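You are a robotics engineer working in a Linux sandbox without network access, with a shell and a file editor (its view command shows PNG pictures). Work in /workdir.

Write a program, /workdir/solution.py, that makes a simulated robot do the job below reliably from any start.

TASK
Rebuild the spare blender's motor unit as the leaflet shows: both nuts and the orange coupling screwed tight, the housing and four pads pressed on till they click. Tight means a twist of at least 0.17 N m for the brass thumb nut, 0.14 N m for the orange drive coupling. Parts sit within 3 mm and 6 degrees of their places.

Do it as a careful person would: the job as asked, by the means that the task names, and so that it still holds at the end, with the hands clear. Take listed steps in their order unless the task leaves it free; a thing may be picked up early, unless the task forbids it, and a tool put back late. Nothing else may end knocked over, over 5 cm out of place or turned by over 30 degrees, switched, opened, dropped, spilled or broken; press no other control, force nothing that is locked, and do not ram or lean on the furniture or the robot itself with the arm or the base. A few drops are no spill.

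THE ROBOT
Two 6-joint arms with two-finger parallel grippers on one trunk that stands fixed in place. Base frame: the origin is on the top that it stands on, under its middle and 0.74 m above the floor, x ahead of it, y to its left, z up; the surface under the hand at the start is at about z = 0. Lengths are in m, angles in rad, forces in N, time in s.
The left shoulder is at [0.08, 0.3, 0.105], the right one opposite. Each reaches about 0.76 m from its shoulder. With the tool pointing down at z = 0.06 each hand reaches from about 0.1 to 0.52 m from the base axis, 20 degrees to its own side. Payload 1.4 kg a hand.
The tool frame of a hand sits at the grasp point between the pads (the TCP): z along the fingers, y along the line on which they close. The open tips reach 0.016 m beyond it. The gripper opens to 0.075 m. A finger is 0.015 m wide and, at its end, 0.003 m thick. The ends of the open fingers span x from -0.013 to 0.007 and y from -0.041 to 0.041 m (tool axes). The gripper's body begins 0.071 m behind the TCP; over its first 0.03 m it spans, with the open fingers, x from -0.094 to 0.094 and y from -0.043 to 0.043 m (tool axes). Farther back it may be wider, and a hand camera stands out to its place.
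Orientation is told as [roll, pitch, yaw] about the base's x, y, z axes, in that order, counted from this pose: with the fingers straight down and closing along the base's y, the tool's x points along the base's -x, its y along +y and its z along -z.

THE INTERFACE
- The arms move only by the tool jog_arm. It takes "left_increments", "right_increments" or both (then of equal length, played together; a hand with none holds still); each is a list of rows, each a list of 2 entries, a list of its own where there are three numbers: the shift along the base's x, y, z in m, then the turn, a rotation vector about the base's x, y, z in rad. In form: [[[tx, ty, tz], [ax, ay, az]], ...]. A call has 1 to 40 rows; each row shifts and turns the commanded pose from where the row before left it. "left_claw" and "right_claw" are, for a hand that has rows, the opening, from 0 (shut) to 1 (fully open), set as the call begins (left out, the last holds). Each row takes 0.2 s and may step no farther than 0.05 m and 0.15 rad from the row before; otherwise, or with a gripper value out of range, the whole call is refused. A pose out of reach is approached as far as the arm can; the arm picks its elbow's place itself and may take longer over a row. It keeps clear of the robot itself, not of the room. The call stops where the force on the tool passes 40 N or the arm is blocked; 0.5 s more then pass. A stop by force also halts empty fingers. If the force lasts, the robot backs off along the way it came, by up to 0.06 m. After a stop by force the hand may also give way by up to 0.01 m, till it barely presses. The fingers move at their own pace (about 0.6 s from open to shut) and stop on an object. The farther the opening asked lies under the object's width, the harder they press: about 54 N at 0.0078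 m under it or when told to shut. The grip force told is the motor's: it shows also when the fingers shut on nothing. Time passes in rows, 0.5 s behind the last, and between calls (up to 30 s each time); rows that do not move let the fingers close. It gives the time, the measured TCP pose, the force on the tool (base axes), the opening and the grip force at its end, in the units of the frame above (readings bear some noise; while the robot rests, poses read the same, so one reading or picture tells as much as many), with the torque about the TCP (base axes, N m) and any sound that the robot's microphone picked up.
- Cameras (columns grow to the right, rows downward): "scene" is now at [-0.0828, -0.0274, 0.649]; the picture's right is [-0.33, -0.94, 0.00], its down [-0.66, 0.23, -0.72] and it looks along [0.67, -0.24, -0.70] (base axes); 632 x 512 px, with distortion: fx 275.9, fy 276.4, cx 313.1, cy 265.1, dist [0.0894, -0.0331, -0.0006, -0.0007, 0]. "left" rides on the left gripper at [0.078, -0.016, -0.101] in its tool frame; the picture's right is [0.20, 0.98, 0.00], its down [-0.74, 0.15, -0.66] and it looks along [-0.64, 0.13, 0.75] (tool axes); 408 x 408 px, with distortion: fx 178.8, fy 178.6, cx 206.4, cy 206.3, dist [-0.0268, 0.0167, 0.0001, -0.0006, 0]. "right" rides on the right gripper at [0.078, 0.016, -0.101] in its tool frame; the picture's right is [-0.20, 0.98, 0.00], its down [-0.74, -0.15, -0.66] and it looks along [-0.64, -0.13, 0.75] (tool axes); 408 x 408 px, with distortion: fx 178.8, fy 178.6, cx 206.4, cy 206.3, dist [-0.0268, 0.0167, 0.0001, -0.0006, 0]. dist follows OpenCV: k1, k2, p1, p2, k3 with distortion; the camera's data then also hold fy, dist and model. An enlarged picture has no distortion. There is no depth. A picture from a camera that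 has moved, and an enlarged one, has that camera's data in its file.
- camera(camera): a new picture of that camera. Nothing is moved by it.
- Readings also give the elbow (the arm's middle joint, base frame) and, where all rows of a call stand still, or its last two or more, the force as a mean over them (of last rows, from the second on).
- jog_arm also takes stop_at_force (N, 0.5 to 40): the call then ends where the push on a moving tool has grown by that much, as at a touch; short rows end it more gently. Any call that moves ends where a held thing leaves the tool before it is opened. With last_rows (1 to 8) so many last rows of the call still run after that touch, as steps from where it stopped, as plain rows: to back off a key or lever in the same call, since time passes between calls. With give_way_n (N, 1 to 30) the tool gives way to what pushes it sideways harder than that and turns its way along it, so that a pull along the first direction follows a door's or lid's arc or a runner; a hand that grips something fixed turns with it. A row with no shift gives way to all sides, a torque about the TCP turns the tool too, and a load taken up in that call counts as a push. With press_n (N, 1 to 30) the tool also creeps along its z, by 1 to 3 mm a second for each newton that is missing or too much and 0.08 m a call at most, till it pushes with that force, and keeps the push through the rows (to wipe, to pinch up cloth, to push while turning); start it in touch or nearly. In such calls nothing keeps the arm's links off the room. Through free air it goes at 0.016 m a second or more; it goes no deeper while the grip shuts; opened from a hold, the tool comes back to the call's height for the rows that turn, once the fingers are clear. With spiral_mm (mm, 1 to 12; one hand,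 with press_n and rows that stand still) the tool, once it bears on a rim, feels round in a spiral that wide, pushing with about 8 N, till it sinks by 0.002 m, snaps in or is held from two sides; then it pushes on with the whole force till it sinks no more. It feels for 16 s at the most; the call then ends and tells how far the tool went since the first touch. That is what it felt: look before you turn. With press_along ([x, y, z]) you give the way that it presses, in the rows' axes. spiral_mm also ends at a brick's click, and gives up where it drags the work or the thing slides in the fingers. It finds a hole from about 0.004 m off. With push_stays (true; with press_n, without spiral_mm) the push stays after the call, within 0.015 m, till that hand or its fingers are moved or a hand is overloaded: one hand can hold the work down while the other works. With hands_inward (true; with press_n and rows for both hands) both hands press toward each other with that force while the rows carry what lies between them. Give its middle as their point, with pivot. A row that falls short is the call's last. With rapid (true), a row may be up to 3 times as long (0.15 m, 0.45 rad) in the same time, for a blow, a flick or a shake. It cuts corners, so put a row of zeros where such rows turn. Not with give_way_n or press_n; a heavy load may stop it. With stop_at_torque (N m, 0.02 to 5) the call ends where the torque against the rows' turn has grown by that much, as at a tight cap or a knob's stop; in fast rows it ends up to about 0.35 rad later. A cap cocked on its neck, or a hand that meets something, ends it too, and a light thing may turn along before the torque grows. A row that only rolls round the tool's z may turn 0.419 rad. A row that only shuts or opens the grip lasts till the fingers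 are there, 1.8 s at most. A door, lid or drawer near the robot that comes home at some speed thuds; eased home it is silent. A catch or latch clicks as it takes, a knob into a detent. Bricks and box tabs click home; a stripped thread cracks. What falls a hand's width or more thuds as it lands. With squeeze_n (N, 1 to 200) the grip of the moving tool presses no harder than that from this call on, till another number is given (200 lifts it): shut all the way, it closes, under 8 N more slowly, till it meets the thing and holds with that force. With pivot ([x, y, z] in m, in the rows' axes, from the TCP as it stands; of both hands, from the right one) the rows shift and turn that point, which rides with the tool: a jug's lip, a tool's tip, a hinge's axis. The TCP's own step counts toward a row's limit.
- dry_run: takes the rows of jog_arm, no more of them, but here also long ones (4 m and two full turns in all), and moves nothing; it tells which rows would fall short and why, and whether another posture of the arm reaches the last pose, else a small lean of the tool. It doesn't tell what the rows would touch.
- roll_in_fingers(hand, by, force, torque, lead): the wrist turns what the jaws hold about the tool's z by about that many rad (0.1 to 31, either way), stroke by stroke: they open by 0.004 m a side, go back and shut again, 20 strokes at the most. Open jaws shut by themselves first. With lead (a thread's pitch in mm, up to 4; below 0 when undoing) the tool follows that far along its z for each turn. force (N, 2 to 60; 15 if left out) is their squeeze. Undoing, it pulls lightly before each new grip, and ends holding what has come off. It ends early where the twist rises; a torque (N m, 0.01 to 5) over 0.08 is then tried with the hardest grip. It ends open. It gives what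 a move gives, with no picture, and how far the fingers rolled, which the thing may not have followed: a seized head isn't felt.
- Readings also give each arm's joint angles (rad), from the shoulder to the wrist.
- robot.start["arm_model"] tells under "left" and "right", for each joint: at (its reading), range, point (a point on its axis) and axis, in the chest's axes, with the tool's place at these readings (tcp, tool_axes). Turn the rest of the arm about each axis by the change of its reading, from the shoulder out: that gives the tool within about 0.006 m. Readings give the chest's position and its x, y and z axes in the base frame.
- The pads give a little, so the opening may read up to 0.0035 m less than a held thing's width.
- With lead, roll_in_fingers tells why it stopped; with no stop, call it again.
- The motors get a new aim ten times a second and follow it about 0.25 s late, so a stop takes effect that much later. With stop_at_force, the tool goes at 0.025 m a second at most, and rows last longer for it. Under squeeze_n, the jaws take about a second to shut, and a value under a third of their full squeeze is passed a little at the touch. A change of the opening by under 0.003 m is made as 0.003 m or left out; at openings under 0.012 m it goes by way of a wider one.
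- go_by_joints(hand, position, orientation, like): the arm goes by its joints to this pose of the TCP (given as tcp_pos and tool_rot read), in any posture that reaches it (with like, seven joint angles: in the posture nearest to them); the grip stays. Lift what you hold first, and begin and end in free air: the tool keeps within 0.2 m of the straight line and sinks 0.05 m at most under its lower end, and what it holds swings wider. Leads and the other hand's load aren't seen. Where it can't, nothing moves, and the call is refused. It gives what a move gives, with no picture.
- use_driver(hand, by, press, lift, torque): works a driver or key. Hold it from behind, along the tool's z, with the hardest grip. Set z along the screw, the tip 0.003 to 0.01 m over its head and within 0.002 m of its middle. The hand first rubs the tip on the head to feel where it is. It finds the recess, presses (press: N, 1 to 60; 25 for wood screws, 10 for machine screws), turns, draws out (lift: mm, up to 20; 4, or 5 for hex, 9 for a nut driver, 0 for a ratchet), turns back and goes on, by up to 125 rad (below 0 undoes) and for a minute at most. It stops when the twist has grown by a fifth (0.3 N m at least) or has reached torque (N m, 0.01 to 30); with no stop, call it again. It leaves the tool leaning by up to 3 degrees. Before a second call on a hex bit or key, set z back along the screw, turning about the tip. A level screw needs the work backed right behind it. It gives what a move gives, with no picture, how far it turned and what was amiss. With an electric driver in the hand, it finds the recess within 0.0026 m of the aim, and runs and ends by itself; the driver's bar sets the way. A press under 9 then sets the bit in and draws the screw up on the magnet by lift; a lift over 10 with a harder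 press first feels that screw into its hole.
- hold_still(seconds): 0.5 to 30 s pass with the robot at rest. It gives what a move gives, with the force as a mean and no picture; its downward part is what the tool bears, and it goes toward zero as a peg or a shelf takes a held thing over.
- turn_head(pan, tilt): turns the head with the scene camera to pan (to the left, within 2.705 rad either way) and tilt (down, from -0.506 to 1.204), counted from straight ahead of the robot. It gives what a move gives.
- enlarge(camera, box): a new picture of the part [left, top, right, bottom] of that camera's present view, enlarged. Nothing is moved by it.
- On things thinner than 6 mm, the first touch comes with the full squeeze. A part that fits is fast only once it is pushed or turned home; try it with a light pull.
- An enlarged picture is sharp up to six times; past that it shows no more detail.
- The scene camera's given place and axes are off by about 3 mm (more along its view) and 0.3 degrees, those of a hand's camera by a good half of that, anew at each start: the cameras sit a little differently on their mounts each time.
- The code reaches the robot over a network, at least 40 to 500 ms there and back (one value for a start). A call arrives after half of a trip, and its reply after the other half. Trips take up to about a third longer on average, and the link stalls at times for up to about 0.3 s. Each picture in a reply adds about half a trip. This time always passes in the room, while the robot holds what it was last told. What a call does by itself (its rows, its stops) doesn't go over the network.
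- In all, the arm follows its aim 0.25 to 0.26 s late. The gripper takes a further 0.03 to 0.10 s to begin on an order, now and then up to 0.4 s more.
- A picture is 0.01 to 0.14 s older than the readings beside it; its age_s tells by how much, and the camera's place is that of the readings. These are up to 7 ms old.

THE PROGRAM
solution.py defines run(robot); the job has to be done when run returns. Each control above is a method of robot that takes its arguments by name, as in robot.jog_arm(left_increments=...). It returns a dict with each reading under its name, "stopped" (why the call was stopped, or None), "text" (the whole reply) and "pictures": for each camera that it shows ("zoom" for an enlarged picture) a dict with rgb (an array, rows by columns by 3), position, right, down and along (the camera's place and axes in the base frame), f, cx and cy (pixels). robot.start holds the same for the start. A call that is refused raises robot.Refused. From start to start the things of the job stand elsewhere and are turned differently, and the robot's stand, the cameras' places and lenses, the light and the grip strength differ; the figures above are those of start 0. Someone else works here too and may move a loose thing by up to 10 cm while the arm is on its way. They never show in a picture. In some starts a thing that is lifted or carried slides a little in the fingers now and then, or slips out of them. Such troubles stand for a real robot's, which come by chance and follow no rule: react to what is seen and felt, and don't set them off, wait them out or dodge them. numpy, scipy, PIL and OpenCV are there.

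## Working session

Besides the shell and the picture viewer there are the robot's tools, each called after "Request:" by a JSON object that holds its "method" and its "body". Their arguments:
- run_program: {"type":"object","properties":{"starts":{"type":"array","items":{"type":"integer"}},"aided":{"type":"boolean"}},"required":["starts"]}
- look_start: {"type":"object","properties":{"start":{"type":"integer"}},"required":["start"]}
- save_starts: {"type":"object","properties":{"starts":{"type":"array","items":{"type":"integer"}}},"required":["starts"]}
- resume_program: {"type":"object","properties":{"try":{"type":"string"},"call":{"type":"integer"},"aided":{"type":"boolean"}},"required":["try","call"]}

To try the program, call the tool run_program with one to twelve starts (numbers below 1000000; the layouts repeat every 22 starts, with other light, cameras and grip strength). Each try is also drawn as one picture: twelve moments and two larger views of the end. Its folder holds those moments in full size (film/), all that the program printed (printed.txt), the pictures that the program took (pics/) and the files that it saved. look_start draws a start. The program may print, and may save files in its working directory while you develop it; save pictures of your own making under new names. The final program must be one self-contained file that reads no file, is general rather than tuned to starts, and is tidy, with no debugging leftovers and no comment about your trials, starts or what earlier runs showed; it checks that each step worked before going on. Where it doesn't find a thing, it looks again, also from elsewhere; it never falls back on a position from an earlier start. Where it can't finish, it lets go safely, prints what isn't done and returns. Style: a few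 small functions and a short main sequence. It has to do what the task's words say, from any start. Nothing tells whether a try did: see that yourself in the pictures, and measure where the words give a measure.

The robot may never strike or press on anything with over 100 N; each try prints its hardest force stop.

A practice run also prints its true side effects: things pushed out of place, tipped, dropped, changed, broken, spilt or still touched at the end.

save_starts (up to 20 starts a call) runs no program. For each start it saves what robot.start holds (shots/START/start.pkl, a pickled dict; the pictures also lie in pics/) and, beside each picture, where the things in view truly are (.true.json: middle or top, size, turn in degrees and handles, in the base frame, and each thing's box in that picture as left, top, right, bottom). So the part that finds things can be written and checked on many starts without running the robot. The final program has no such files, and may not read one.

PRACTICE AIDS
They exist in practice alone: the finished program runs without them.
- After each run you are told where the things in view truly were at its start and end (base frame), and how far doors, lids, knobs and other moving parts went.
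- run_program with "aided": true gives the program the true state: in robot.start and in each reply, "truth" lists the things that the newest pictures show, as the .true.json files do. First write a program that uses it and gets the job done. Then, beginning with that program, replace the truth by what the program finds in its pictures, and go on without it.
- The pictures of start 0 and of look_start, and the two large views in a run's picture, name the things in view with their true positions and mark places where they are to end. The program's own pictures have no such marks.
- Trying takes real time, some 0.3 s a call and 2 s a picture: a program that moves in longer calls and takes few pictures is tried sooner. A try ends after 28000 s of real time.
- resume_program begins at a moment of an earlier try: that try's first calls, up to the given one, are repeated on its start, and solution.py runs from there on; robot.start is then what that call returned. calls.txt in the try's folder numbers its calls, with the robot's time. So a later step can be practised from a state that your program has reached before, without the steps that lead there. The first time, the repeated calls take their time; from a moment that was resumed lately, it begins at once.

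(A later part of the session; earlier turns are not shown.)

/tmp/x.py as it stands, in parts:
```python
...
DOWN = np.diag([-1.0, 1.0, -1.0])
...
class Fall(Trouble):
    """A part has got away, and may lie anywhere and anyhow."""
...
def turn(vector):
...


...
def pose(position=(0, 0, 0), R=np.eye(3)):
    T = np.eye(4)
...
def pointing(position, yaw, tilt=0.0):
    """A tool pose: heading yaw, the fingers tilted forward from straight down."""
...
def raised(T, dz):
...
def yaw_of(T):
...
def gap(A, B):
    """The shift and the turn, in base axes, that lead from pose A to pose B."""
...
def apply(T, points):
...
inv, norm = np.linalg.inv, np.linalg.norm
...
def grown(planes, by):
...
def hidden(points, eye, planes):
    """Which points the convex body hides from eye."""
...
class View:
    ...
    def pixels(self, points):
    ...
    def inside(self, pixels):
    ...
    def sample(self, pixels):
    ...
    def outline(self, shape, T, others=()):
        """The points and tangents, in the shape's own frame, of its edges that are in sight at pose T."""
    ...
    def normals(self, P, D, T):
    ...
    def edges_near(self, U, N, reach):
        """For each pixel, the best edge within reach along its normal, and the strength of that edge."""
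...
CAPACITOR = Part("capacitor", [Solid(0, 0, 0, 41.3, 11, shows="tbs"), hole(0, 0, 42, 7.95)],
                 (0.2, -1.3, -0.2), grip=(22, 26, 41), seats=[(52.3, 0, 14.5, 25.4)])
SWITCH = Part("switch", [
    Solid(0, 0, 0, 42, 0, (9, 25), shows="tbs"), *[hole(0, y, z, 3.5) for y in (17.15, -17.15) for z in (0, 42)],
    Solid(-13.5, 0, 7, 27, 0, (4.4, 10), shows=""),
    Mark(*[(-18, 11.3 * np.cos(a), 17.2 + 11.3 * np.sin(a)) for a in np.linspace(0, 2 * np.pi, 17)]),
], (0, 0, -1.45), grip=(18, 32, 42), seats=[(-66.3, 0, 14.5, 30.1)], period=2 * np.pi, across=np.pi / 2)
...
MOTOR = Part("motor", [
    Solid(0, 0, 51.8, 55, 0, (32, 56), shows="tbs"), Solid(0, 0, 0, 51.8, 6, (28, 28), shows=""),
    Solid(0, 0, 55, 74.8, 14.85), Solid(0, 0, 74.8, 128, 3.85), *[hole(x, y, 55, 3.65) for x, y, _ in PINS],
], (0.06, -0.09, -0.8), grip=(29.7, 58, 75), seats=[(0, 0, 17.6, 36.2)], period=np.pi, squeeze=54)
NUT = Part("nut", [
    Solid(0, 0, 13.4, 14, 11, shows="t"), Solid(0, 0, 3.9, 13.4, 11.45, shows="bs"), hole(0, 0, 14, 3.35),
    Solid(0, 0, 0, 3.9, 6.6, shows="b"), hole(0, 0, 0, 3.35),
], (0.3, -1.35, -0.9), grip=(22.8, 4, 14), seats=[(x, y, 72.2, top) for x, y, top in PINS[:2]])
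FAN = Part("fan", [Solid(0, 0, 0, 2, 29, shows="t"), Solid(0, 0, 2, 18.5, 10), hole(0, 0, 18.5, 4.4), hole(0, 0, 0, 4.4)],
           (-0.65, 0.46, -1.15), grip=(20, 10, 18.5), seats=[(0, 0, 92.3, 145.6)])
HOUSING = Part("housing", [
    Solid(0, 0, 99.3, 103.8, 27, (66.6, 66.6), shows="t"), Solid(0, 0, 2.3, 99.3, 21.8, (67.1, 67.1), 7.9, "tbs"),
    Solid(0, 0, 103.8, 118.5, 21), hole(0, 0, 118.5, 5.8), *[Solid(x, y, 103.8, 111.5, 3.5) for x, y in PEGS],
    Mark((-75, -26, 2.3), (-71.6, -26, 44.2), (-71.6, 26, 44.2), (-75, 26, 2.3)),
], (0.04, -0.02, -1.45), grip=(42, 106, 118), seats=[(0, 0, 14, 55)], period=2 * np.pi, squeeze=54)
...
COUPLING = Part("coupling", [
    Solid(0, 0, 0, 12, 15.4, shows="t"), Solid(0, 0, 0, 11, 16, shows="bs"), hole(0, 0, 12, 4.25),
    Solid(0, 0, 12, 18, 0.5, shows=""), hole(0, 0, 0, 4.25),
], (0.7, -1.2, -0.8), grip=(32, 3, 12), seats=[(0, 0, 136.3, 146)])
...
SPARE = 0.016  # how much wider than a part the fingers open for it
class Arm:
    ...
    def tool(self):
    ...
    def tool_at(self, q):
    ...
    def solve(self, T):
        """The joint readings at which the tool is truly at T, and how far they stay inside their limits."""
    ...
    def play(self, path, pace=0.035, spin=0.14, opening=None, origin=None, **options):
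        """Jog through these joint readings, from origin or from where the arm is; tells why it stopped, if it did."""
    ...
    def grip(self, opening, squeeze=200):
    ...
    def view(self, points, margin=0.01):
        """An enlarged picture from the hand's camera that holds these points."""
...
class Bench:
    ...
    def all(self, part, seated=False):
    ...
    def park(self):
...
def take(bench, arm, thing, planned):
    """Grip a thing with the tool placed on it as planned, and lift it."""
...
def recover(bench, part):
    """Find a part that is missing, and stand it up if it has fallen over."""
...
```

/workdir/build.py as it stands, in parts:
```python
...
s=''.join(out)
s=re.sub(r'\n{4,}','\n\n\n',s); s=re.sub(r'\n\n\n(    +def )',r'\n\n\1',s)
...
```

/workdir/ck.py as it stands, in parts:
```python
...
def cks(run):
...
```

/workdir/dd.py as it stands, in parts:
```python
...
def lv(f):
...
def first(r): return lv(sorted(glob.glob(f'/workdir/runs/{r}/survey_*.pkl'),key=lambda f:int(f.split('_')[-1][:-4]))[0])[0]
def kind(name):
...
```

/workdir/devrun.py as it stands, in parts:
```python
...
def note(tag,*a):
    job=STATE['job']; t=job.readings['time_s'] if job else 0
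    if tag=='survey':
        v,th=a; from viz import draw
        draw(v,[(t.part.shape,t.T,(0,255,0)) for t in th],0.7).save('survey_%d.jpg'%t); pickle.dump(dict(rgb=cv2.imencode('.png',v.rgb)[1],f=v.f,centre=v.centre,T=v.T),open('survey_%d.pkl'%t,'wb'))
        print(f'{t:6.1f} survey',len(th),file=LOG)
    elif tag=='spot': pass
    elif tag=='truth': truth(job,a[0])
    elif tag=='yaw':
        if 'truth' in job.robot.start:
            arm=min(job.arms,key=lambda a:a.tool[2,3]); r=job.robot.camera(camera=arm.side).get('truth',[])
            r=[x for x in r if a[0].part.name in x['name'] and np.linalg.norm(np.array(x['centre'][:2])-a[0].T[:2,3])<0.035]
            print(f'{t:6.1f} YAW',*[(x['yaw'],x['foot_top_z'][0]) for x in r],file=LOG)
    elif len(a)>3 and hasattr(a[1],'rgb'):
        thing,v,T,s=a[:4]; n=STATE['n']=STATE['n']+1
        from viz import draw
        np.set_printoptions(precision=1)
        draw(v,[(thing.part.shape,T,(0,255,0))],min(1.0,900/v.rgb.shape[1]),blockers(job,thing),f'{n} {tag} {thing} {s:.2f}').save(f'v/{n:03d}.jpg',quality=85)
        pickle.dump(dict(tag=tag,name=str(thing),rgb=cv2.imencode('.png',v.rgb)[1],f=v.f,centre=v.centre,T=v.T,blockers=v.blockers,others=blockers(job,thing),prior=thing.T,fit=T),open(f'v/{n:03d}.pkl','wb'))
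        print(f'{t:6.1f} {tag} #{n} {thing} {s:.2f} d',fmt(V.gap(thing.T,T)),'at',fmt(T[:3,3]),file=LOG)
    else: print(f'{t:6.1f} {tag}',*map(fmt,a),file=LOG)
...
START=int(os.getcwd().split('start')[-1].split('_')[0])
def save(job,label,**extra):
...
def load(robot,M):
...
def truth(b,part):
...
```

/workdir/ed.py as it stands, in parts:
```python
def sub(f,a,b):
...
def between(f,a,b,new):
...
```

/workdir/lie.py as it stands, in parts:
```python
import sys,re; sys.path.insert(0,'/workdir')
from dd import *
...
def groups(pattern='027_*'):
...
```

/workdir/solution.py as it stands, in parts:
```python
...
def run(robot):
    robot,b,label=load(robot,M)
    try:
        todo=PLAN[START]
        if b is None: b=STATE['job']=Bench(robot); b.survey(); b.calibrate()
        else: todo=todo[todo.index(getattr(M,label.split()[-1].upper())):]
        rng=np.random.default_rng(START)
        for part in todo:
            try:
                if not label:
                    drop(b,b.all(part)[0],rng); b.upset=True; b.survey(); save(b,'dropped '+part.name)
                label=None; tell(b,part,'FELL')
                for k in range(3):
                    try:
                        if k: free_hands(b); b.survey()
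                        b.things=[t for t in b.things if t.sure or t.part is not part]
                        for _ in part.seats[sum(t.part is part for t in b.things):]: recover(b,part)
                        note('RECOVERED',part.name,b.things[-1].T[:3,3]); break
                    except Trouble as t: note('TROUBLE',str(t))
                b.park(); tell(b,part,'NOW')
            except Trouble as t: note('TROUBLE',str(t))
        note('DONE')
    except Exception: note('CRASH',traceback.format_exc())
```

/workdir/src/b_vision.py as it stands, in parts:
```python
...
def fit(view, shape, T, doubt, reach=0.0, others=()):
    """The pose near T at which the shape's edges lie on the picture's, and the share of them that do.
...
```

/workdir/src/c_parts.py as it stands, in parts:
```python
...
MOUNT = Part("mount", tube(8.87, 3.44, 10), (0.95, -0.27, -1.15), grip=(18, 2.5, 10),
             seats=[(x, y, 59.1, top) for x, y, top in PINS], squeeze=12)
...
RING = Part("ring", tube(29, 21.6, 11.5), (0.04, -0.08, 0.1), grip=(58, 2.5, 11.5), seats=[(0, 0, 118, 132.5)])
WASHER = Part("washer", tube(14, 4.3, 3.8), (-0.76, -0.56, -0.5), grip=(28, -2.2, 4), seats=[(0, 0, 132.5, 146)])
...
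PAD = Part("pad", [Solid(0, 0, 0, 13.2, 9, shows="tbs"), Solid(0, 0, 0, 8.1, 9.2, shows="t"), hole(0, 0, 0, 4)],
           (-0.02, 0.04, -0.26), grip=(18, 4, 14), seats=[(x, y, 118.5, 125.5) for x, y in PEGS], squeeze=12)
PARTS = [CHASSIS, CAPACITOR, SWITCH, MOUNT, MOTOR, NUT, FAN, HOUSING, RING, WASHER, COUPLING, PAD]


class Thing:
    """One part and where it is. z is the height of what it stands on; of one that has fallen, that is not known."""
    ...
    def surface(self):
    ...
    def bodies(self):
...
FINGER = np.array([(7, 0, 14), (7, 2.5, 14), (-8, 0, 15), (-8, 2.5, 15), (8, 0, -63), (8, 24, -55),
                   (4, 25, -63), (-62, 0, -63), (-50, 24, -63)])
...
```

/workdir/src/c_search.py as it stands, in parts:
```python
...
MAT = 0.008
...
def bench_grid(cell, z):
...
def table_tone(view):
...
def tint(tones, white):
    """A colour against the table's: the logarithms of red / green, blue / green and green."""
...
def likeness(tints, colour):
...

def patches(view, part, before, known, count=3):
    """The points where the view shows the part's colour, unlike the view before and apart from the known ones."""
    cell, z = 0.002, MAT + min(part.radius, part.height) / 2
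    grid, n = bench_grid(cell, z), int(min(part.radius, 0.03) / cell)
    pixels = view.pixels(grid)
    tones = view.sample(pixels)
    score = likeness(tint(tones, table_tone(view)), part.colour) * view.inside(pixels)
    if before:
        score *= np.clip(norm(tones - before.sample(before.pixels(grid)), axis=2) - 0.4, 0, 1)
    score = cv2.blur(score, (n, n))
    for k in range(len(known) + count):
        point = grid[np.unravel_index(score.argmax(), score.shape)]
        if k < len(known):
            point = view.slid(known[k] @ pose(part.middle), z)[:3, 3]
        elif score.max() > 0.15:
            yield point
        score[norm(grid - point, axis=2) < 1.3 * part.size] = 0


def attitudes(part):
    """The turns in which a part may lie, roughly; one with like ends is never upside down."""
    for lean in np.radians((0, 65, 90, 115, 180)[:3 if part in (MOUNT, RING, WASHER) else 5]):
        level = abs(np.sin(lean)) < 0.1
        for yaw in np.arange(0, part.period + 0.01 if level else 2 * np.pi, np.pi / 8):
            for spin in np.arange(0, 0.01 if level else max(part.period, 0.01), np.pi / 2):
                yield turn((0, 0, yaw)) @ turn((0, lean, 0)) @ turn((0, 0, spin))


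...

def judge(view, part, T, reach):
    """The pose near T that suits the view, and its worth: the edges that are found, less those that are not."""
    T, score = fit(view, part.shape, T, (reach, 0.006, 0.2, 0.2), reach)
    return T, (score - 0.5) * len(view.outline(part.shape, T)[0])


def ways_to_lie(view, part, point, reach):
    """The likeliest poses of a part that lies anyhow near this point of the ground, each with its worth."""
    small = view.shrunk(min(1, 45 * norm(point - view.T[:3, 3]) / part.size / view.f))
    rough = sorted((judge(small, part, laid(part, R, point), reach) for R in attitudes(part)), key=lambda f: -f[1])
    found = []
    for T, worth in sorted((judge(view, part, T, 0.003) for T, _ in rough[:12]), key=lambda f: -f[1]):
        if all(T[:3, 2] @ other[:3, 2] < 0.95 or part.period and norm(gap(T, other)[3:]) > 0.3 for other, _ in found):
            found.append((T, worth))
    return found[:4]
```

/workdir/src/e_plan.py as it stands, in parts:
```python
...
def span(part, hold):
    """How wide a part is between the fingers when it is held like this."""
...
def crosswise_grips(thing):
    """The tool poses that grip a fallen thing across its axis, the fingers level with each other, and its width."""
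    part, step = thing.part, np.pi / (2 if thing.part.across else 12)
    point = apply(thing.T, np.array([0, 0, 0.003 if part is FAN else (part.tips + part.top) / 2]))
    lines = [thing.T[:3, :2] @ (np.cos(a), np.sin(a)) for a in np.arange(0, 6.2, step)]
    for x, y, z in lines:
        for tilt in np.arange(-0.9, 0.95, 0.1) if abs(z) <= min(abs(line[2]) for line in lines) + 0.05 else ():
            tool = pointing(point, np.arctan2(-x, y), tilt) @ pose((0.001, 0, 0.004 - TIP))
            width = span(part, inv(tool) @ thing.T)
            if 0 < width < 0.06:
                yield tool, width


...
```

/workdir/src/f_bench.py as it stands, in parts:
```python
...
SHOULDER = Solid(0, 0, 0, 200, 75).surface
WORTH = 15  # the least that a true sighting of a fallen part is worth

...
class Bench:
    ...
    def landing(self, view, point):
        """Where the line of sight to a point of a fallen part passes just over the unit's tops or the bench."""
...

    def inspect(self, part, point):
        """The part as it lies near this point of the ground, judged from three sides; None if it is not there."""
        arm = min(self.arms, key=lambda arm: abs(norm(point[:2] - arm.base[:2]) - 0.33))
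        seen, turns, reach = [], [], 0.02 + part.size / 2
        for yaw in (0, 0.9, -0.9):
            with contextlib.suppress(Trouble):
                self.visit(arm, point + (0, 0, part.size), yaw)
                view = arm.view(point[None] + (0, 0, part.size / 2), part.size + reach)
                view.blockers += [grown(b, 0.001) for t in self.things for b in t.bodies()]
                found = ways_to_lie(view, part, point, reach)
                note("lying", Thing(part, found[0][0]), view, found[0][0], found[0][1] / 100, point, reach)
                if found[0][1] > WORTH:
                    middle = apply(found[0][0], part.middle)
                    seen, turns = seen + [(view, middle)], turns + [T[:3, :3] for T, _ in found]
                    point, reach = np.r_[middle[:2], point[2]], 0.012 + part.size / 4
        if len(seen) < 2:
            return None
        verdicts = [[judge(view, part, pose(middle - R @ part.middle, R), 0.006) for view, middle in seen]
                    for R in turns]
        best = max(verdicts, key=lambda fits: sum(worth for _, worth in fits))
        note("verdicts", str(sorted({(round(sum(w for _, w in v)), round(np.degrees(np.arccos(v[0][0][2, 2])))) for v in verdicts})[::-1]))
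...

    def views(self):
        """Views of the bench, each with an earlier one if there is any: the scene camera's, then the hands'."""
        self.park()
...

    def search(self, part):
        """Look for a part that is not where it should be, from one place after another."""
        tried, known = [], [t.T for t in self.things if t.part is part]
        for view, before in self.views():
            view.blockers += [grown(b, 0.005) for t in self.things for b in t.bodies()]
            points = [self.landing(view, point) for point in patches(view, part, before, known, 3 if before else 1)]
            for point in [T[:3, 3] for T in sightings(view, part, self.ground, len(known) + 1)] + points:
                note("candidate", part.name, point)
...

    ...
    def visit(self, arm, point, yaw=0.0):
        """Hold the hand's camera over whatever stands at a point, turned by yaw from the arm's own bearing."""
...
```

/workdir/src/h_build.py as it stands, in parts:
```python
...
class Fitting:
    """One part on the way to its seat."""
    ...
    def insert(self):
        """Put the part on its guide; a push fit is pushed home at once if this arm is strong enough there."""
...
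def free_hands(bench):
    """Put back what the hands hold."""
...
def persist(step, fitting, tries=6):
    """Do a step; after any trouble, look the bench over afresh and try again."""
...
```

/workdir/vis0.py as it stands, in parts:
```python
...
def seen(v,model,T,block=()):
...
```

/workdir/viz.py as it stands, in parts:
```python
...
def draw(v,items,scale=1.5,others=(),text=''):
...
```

View /tmp/a.png

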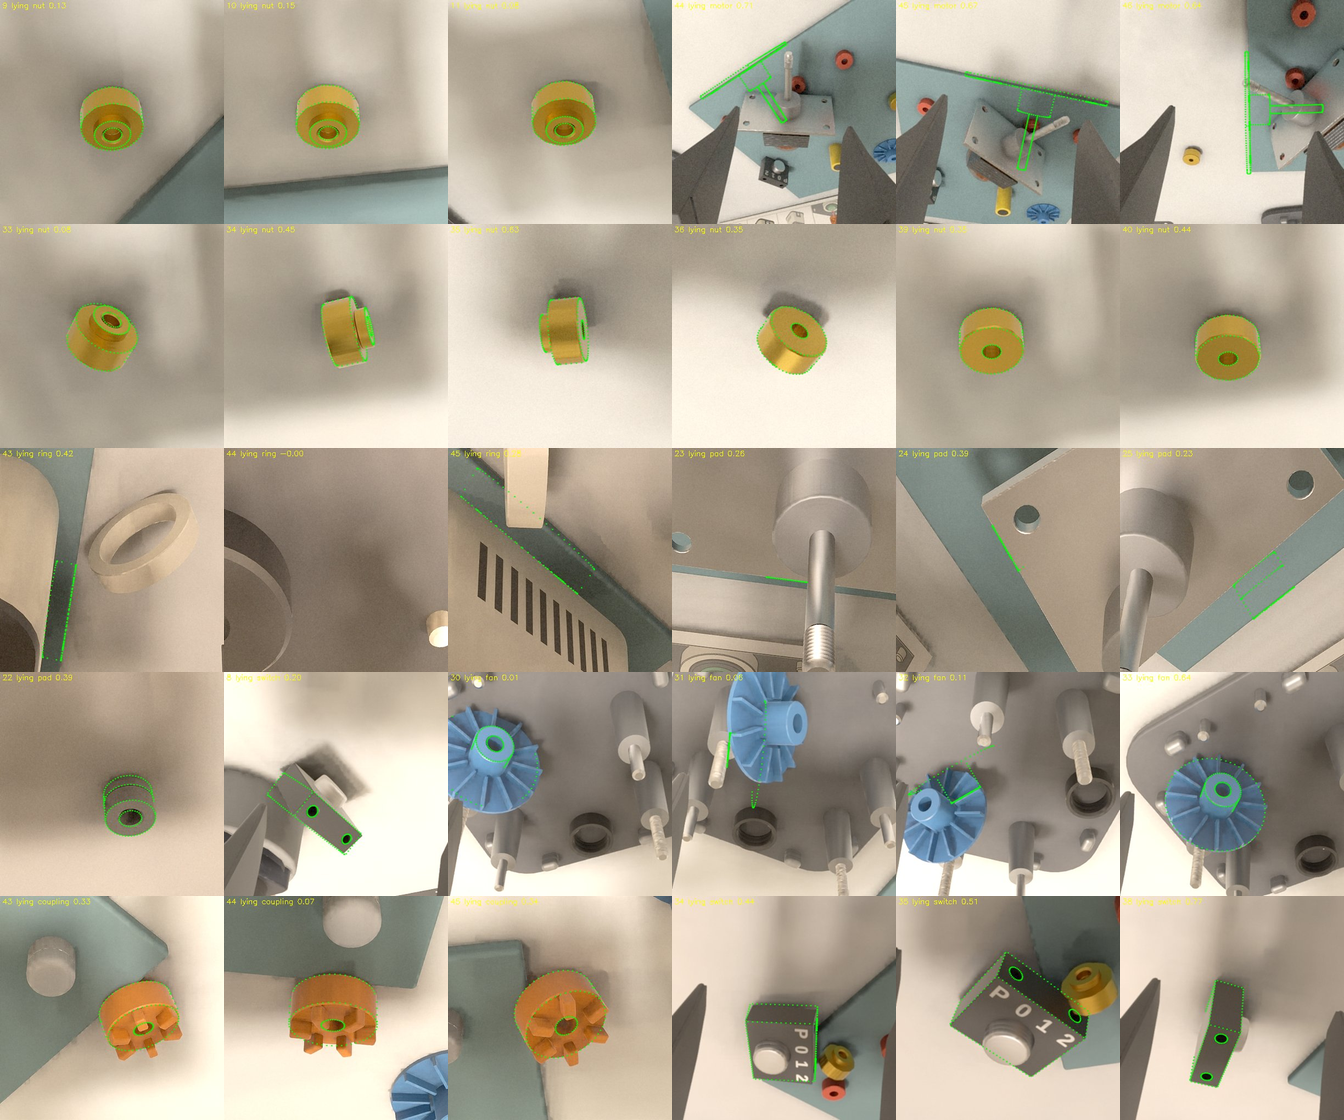

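```bash
cd /workdir && cat > /tmp/t4.py <<'E'
import sys,time; sys.path.insert(0,'/workdir')
from lie import *
import c_search as S, json
from multiprocessing import Pool
def white_of(run,v):
    best=None
    for f in glob.glob(f'/workdir/runs/027_{run}/v/00[1-5].pkl'):
        w,d=lv(f)
        if d['name'] in('chassis','housing'):
            t=table_tone(w); best=t if best is None or t.sum()>best.sum() else best
    return best
def judge(view,part,T,reach):
    T=fit(view,part.shape,T,(reach,0.006,0.2,0.2),reach)[0]
    P,D=view.outline(part.shape,T)
    if len(P)<12: return T,-1
    U,N=view.normals(P,D,T); targets,strength=view.edges_near(U,N,3)
    px=view.f/norm(T[:3,3]-view.T[:3,3])*part.size
    found=np.exp(-(norm(targets-U,axis=1)/max(1.2,0.03*px))**2)*np.clip(strength/0.2,0,1)
    once=np.unique(np.round(U/px*8),axis=0,return_index=True,return_counts=True,return_inverse=True)
    w=1/once[3][once[2].ravel()]
    tones=view.sample(view.pixels(apply(T,part.middle+0.9*(part.surface-part.middle)))[None])
    col=likeness(tint(tones,WHITE),part.colour).mean()
    judge.col=col
    return T,((w*(found-0.4)).sum()-20*max(0,1-col/0.3))
S.judge=judge
def one(kg):
    global WHITE
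    k,g=kg; part=g['part']; point=np.r_[g['point'][:2],0.004]; reach=0.02+part.size/2; seen=[]; turns=[]; t0=time.time(); txt=''
    for f in g['files']:
        v,d=lv(f); WHITE=white_of(g['run'],v); found=S.ways_to_lie(v,part,point,reach); judge(v,part,found[0][0],0.003)
        txt+=' %.0f@%d(c%.2f)'%(found[0][1],np.degrees(np.arccos(found[0][0][2,2])),judge.col)
        draw(v,[(part.shape,found[0][0],(0,255,0))],0.55,[],f'{k}').save(f'/tmp/L_{k:02d}_{f[-7:-4]}.jpg')
        if found[0][1]>3:
            mid=apply(found[0][0],part.middle); seen.append((v,mid)); turns+=[T[:3,:3] for T,_ in found]; point,reach=np.r_[mid[:2],point[2]],0.012+part.size/4
    V=[[judge(v,part,pose(m-R@part.middle,R),0.006) for v,m in seen] for R in turns]
    return f"{k} {part.name} true {g['tilt']}:"+txt+' -> '+str(sorted({(round(sum(w for _,w in v)),round(np.degrees(np.arccos(v[0][0][2,2])))) for v in V})[::-1][:4])+' %.0fs'%(time.time()-t0)
G=list(enumerate(groups())); sel=[0,1,2,6,7,8,9,10,11,12,13,18,19,21,24,25,26,27,28,30,31,32,33,35,36,40,43,44,49,50,51,52,53]
with Pool(2) as p:
    for r in p.imap(one,[G[i] for i in sel]): print(r,flush=True)
E
rm -f /tmp/L_*; OMP_NUM_THREADS=1 timeout 560 python /tmp/t4.py
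```

```text
0 nut true 180: 34@178(c0.45) 31@178(c0.52) 29@178(c0.48) -> [(97, 178), (94, 178), (87, 3), (85, 3)] 24s
1 nut true None: 12@62(c0.47) 9@66(c0.46) 13@62(c0.39) -> [(24, 68), (23, 62), (22, 63), (18, 7)] 20s
2 nut true 0: 19@1(c0.65) 12@50(c0.53) 19@3(c0.63) -> [(59, 2), (56, 3), (33, 171), (28, 120)] 25s
6 nut true None: 28@92(c0.55) 27@90(c0.72) -> [(56, 93), (38, 86), (33, 86), (21, 52)] 17s
7 nut true None: 38@89(c0.47) 37@89(c0.62) -> [(77, 90), (76, 90), (52, 90), (27, 104)] 16s
8 nut true 0: 37@0(c0.74) 41@0(c0.73) -> [(78, 1), (41, 179), (40, 179), (29, 81)] 18s
9 motor true 83: 38@82(c0.43) 38@83(c0.44) 37@82(c0.44) -> [(108, 82), (50, 97), (47, 106), (47, 66)] 58s
10 motor true None: 44@82(c0.48) 40@82(c0.51) 38@82(c0.37) -> [(122, 82), (66, 68), (61, 89), (53, 61)] 62s
11 motor true 0: 45@1(c0.81) 46@1(c0.77) -> [(92, 1), (48, 2), (40, 2), (23, 169)] 42s
12 fan true None: 5@92(c0.16) -4@90(c0.10) 1@121(c0.13) -> [(7, 94), (2, 65), (0, 57), (-4, 104)] 21s
13 fan true None: 3@112(c0.10) -1@93(c0.13) 7@69(c0.09) -> [(7, 69), (5, 110), (2, 97), (-2, 64)] 19s
18 nut true 90: 23@85(c0.48) 27@89(c0.55) 29@91(c0.41) -> [(81, 90), (80, 91), (70, 86), (66, 88)] 28s
19 nut true 0: 37@0(c0.56) 25@4(c0.66) 15@71(c0.78) -> [(90, 1), (83, 5), (82, 5), (57, 179)] 27s
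21 nut true None: -1@0(c0.28) 16@72(c0.59) 7@89(c0.35) -> [(20, 73), (19, 71), (16, 176), (11, 56)] 16s
24 switch true 82: 33@82(c0.52) 39@82(c0.54) -> [(76, 82), (68, 98), (65, 83), (43, 83)] 64s
25 switch true 0: 41@1(c0.43) 45@1(c0.58) -> [(86, 1), (85, 1), (76, 1), (68, 179)] 70s
26 washer true 180: 24@124(c0.60) 30@1(c0.47) 38@178(c0.53) -> [(112, 2), (111, 2), (110, 178), (108, 178)] 28s
27 washer true None: -9@71(c0.12) -8@121(c0.12) -10@54(c0.08) -> [] 28s
28 washer true None: -10@112(c0.03) -6@74(c0.10) -2@106(c0.00) -> [] 27s
30 capacitor true 90: 28@83(c0.35) 39@87(c0.41) 28@84(c0.58) -> [(101, 88), (100, 88), (99, 88), (81, 85)] 24s
31 capacitor true 0: 23@1(c0.12) 24@0(c0.08) -> [(51, 1), (50, 1), (28, 174), (22, 174)] 21s
32 pad true 180: 23@179(c0.06) -> [(24, 180), (14, 1), (2, 89), (0, 88)] 10s
33 pad true None: 10@51(c0.31) 13@115(c0.29) -1@90(c0.22) -> [(22, 129), (19, 51), (16, 129), (12, 51)] 20s
35 pad true None: -1@0(c0.00) -1@0(c0.00) -> [] 10s
36 pad true None: 10@126(c0.25) -1@0(c0.25) 8@56(c0.86) -> [(18, 127), (18, 54), (17, 127), (7, 127)] 11s
40 ring true 90: 15@92(c0.28) -1@0(c0.28) 11@115(c0.18) -> [(60, 90), (57, 90), (27, 86), (21, 116)] 16s
43 switch true 33: 25@41(c0.71) -> [(36, 145), (24, 42), (4, 171), (-4, 89)] 31s
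44 switch true None: 10@176(c0.75) 10@87(c0.80) 9@8(c0.74) -> [(18, 103), (18, 76), (15, 176), (15, 174)] 94s
49 fan true 64: 10@68(c0.59) 30@64(c0.77) 34@64(c0.58) -> [(71, 68), (69, 64), (27, 114), (27, 79)] 24s
50 fan true 64: 38@64(c0.55) 32@65(c0.58) 40@65(c0.41) -> [(113, 65), (110, 65), (26, 118), (26, 114)] 24s
51 fan true 0: 35@1(c0.38) 37@1(c0.26) -> [(68, 2), (64, 2), (9, 70), (8, 68)] 16s
52 coupling true None: 34@17(c0.48) 26@14(c0.26) 34@17(c0.27) -> [(99, 18), (98, 18), (97, 18), (78, 163)] 26s
53 coupling true None: 36@1(c0.27) 27@1(c0.18) -> [(63, 1), (62, 1), (32, 179), (26, 82)] 15s
```

```bash
cd /workdir && python - <<'E'
from ed import *
between('c_search.py','def patches(','def attitudes','''def patches(view, part, before, known, count):
    """The points where the view shows the part's colour, unlike the view before and apart from the known things."""
    cell = 0.002
    grid, n = bench_grid(cell, MAT + min(part.radius, part.height) / 2), int(min(part.radius, 0.03) / cell)
    pixels = view.pixels(grid)
    tones = view.sample(pixels)
    score = likeness(tint(tones, table_tone(view)), part.colour) * view.inside(pixels)
    if before:
        score *= np.clip(norm(tones - before.sample(before.pixels(grid)), axis=2) - 0.4, 0, 1)
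    for thing in known:
        near = (score > 0.05) & (norm(grid - thing.T[:3, 3], axis=2) < 4 * thing.part.size + 0.03)
        score[near] *= ~hidden(grid[near], view.T[:3, 3], grown(thing.part.envelope @ inv(thing.T), 0.004))
    score = cv2.blur(score, (n, n))
    for _ in range(count):
        point = grid[np.unravel_index(score.argmax(), score.shape)]
        if score.max() > 0.15:
            yield point
        score[norm(grid - point, axis=2) < 1.3 * part.size] = 0


''')
sub('c_search.py','''    """The turns in which a part may lie, roughly; one with like ends is never upside down."""
    for lean in np.radians((0, 65, 90, 115, 180)[:3 if part in (MOUNT, RING, WASHER) else 5]):''','''    """The turns in which a part may lie, roughly."""
    for lean in np.radians((0, 65, 90) if part in REVERSIBLE else (0, 65, 90, 115, 180)):''')
between('c_search.py','def judge(','def ways_to_lie','''def judge(view, part, T, reach):
    """The pose near T that suits the view, and its worth: the length of edge that is found, less what is not."""
    T = fit(view, part.shape, T, (reach, 0.006, 0.2, 0.2), reach)[0]
    if part in REVERSIBLE and T[2, 2] < 0:
        T = T @ pose(2 * part.middle, turn((np.pi, 0, 0)))
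    P, D = view.outline(part.shape, T)
    if len(P) < 12:
        return T, 0.0
    U, N = view.normals(P, D, T)
    targets, strength = view.edges_near(U, N, 3)
    size = view.f * part.size / norm(gap(view.T, T)[:3])
    found = np.exp(-(norm(targets - U, axis=1) / max(1.2, 0.03 * size)) ** 2) * np.minimum(strength / 0.2, 1)
    _, cells, crowds = np.unique(np.round(U / size * 8), axis=0, return_inverse=True, return_counts=True)
    return T, ((found - 0.4) / crowds[cells.ravel()]).sum()


''')
sub('c_parts.py','''COUPLING, PAD]
''','''COUPLING, PAD]
REVERSIBLE = [MOUNT, RING, WASHER]  # both ends are alike
''')
sub('f_bench.py','''WORTH = 15  # the least that a true sighting of a fallen part is worth''','''WORTH = 18  # the least that a true sighting of a fallen part is worth''')
between('f_bench.py','    def inspect(','    def views(','''    def close_views(self, part, point):
        """Views of this point of the ground from different sides, as far as the hands get there."""
        arms = sorted(self.arms, key=lambda arm: abs(norm(point[:2] - arm.base[:2]) - 0.33))
        for arm, yaw in itertools.product(arms, (0, 0.9, -0.9, 0.45, -0.45)):
            with contextlib.suppress(Trouble):
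                self.visit(arm, point + (0, 0, part.size), yaw)
                view = arm.view(point[None] + (0, 0, part.size / 2), 1.5 * part.size + 0.02)
                view.blockers += [grown(b, 0.001) for t in self.things for b in t.bodies()]
                yield view

    def inspect(self, part, point):
        """The part as it lies near this point of the ground, judged from three sides; None if it is not there."""
        seen, turns, point, reach = [], [], np.array(point), 0.02 + part.size / 2
        for view in itertools.islice(self.close_views(part, point), 3):
            found = ways_to_lie(view, part, point, reach)
            note("lying", Thing(part, found[0][0]), view, found[0][0], found[0][1] / 100, point, reach)
            T, worth = found[0]
            if worth > 0.7 * WORTH:
                seen, turns = seen + [(view, apply(T, part.middle))], turns + [T[:3, :3] for T, _ in found]
            if worth > WORTH:
                point[:2], reach = apply(T, part.middle)[:2], 0.012 + part.size / 4
        verdicts = [[judge(view, part, pose(middle - R @ part.middle, R), 0.006) for view, middle in seen]
                    for R in turns]
        best = max(verdicts, key=lambda fits: sum(worth for _, worth in fits), default=[])
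        note("verdicts", str(sorted({(round(sum(w for _, w in v)), round(np.degrees(np.arccos(v[0][0][2, 2])))) for v in verdicts})[::-1][:5]))
        if sum(worth for _, worth in best) < WORTH * max(len(best), 2):
            return None
        return Thing(part, max(best, key=lambda f: f[1])[0], fallen=True)

''')
sub('f_bench.py','''        tried, known = [], [t.T for t in self.things if t.part is part]
''','''        tried = [t.T[:3, 3] for t in self.things if t.part is part]
        known = [t for t in self.things if not (t.seated and t.part.radius > 0.05)]
''')
sub('f_bench.py','''self.ground, len(known) + 1)] + points''','''self.ground, len(part.seats))] + points''')
sub('e_plan.py','''            width = span(part, inv(tool) @ thing.T)
''','''            tool = raised(tool, max(0, floor + 0.002 - apply(tool, FINGER[:4] * (MM, 0, MM))[:, 2].min()))
            width = span(part, inv(tool) @ thing.T)
''')
sub('e_plan.py','''    part, step = thing.part, np.pi / (2 if thing.part.across else 12)
''','''    part, step, floor = thing.part, np.pi / (2 if thing.part.across else 12), thing.surface()[:, 2].min()
''')
E
cat > /tmp/t2.py <<'E'
import sys,time; sys.path.insert(0,'/workdir')
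from ck import *
from dd import lv,first,kind
for r in sorted(glob.glob('/workdir/runs/026_*')):
    r=r.split('/')[-1]; b,label,n=list(cks(r))[0]; v,d=lv(f'/workdir/runs/{r}/pano.pkl'); f=first(r); all_=b.things
    for t in d['truth']:
        if t['tilt']>8 and any(p.name in t['name'] for p in PARTS):
            part=kind(t['name']); b.things=[x for x in all_ if norm(x.T[:2,3]-t['centre'][:2])>0.02 or x.seated]; t0=time.time()
            known=[t for t in b.things if not (t.seated and t.part.radius>0.05)]
            c=[b.landing(v,p) for p in patches(v,part,f,known,3)]
            print(r,part.name,t['tilt'],[int(1000*norm(p[:2]-t['centre'][:2])) for p in c],'%.1f'%(time.time()-t0))
E
OMP_NUM_THREADS=1 python /tmp/t2.py
```

```text
026_start0 capacitor 90 [11, 30] 0.4
026_start0 motor 66 [40, 61, 180] 0.3
026_start0 fan 180 [17, 22] 0.3
026_start0 washer 23 [7, 11, 16] 0.3
026_start1 capacitor 90 [8, 22] 0.5
026_start1 mount 90 [0] 0.3
026_start1 ring 9 [399, 444, 17] 0.3
026_start1 nut 180 [4, 246, 260] 0.2
026_start2 switch 119 [6, 988, 227] 0.4
026_start2 nut 90 [1, 17] 0.3
026_start3 capacitor 90 [15, 16] 0.4
026_start6 capacitor 90 [7, 24] 0.4
026_start6 fan 180 [18, 22] 0.3
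026_start6 ring 13 [23, 229, 143] 0.3
026_start6 washer 20 [11, 23] 0.3
026_start7 capacitor 90 [8, 24] 0.3
026_start7 washer 19 [9, 11] 0.2
026_start7 nut 180 [192, 9, 8] 0.3
026_start7 nut 180 [193, 5, 16] 0.3
```

```bash
cd /workdir && cat > devsolution.py <<'E'
import sys,traceback,resource; sys.path.insert(0,'/workdir')
from devrun import *
import h_build as M, g_job as G
from h_build import *
DROPS={220:[CAPACITOR,NUT,PAD],221:[SWITCH,MOTOR,COUPLING],222:[MOUNT,NUT,WASHER],223:[CAPACITOR,FAN,RING],226:[MOUNT,MOTOR,PAD],227:[NUT,FAN,PAD],235:[SWITCH,NUT,COUPLING],241:[CAPACITOR,MOUNT,PAD]}.get(START,[])
rng=np.random.default_rng(START)
def tell(b,part,tag):
    for t in b.robot.camera(camera='scene').get('truth',[]):
        if part.name in t['name']: note(tag,t['name'].split()[-1],str([t['centre'],t['foot_top_z'],t['yaw'],t['tilt']]))
def dropping_take(b,arm,thing,planned):
    G.take(b,arm,thing,planned)
    if thing.part not in DROPS: return
    DROPS.remove(thing.part); play=arm.play; frac=rng.uniform(0.1,0.9)
    def cut(path,**k):
        del arm.play
        qs=[arm.q,*path]; fine=np.vstack([np.linspace(a,c,5)[1:] for a,c in zip(qs,qs[1:])])
        P=np.array([arm.tool_at(q)[:3,3] for q in fine]); s=np.r_[0,np.cumsum(norm(np.diff(P,axis=0),axis=1))]
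        n=max(1,np.searchsorted(s,frac*s[-1])); play(fine[:n+1][::-2][::-1]); T=arm.tool
        q,slack=arm.solve(pointing(T[:3,3]+(0,0,0.02),yaw_of(T@pose(R=DOWN)),0.6 if thing.part is MOTOR else 1.0))
        if slack>0: play([q])
        note('DROP',thing,(arm.tool@arm.hold)[:3,3],slack); arm.held=None; arm.grip(thing.width+SPARE); raise Fall('dropped')
    arm.play=cut
M.take=dropping_take
def telling_recover(b,part):
    if not STATE.get('resumed'): save(b,'fallen '+part.name)
    STATE['resumed']=False; tell(b,part,'FELL'); G.recover(b,part); note('RECOVERED',part.name,b.things[-1].T[:3,3])
M.recover=telling_recover
def run(robot):
    robot,b,label=load(robot,M)
    try:
        if b is None: b=STATE['job']=Bench(robot)
        else: DROPS.clear(); STATE['resumed']=True
        for part in PARTS[1:]:
            for i,seat in list(enumerate(part.seats))[len(b.all(part,True)):]:
                if b.things and not label and (i==0 and part in (MOTOR,HOUSING,PAD) or part is NUT): save(b,'before '+part.name)
                label=None
                try: persist(build_in,Fitting(b,part,*seat),4)
                except Trouble as t:
                    note('GAVE UP',part.name,str(t)); print('gave up',part.name,t); free_hands(b)
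                    if part in (MOUNT,MOTOR,HOUSING): return
                if part is not MOUNT and part is not PAD or i==3: truth(b,part)
        note('clicks',b.clicks)
        for seat in PAD.seats:
            f=Fitting(b,PAD,*seat); f.thing=min(b.all(PAD,True),key=lambda t:norm(gap(t.T,f.goal)[:2])); persist(secure,f)
        b.park(); note('DONE',b.clicks,resource.getrusage(0).ru_maxrss)
    except Exception: note('CRASH',traceback.format_exc())
E
cp devsolution.py solution.py; python build.py /tmp/x.py
```

```text
unused arg edges eye
1578 lines; longest 119
```

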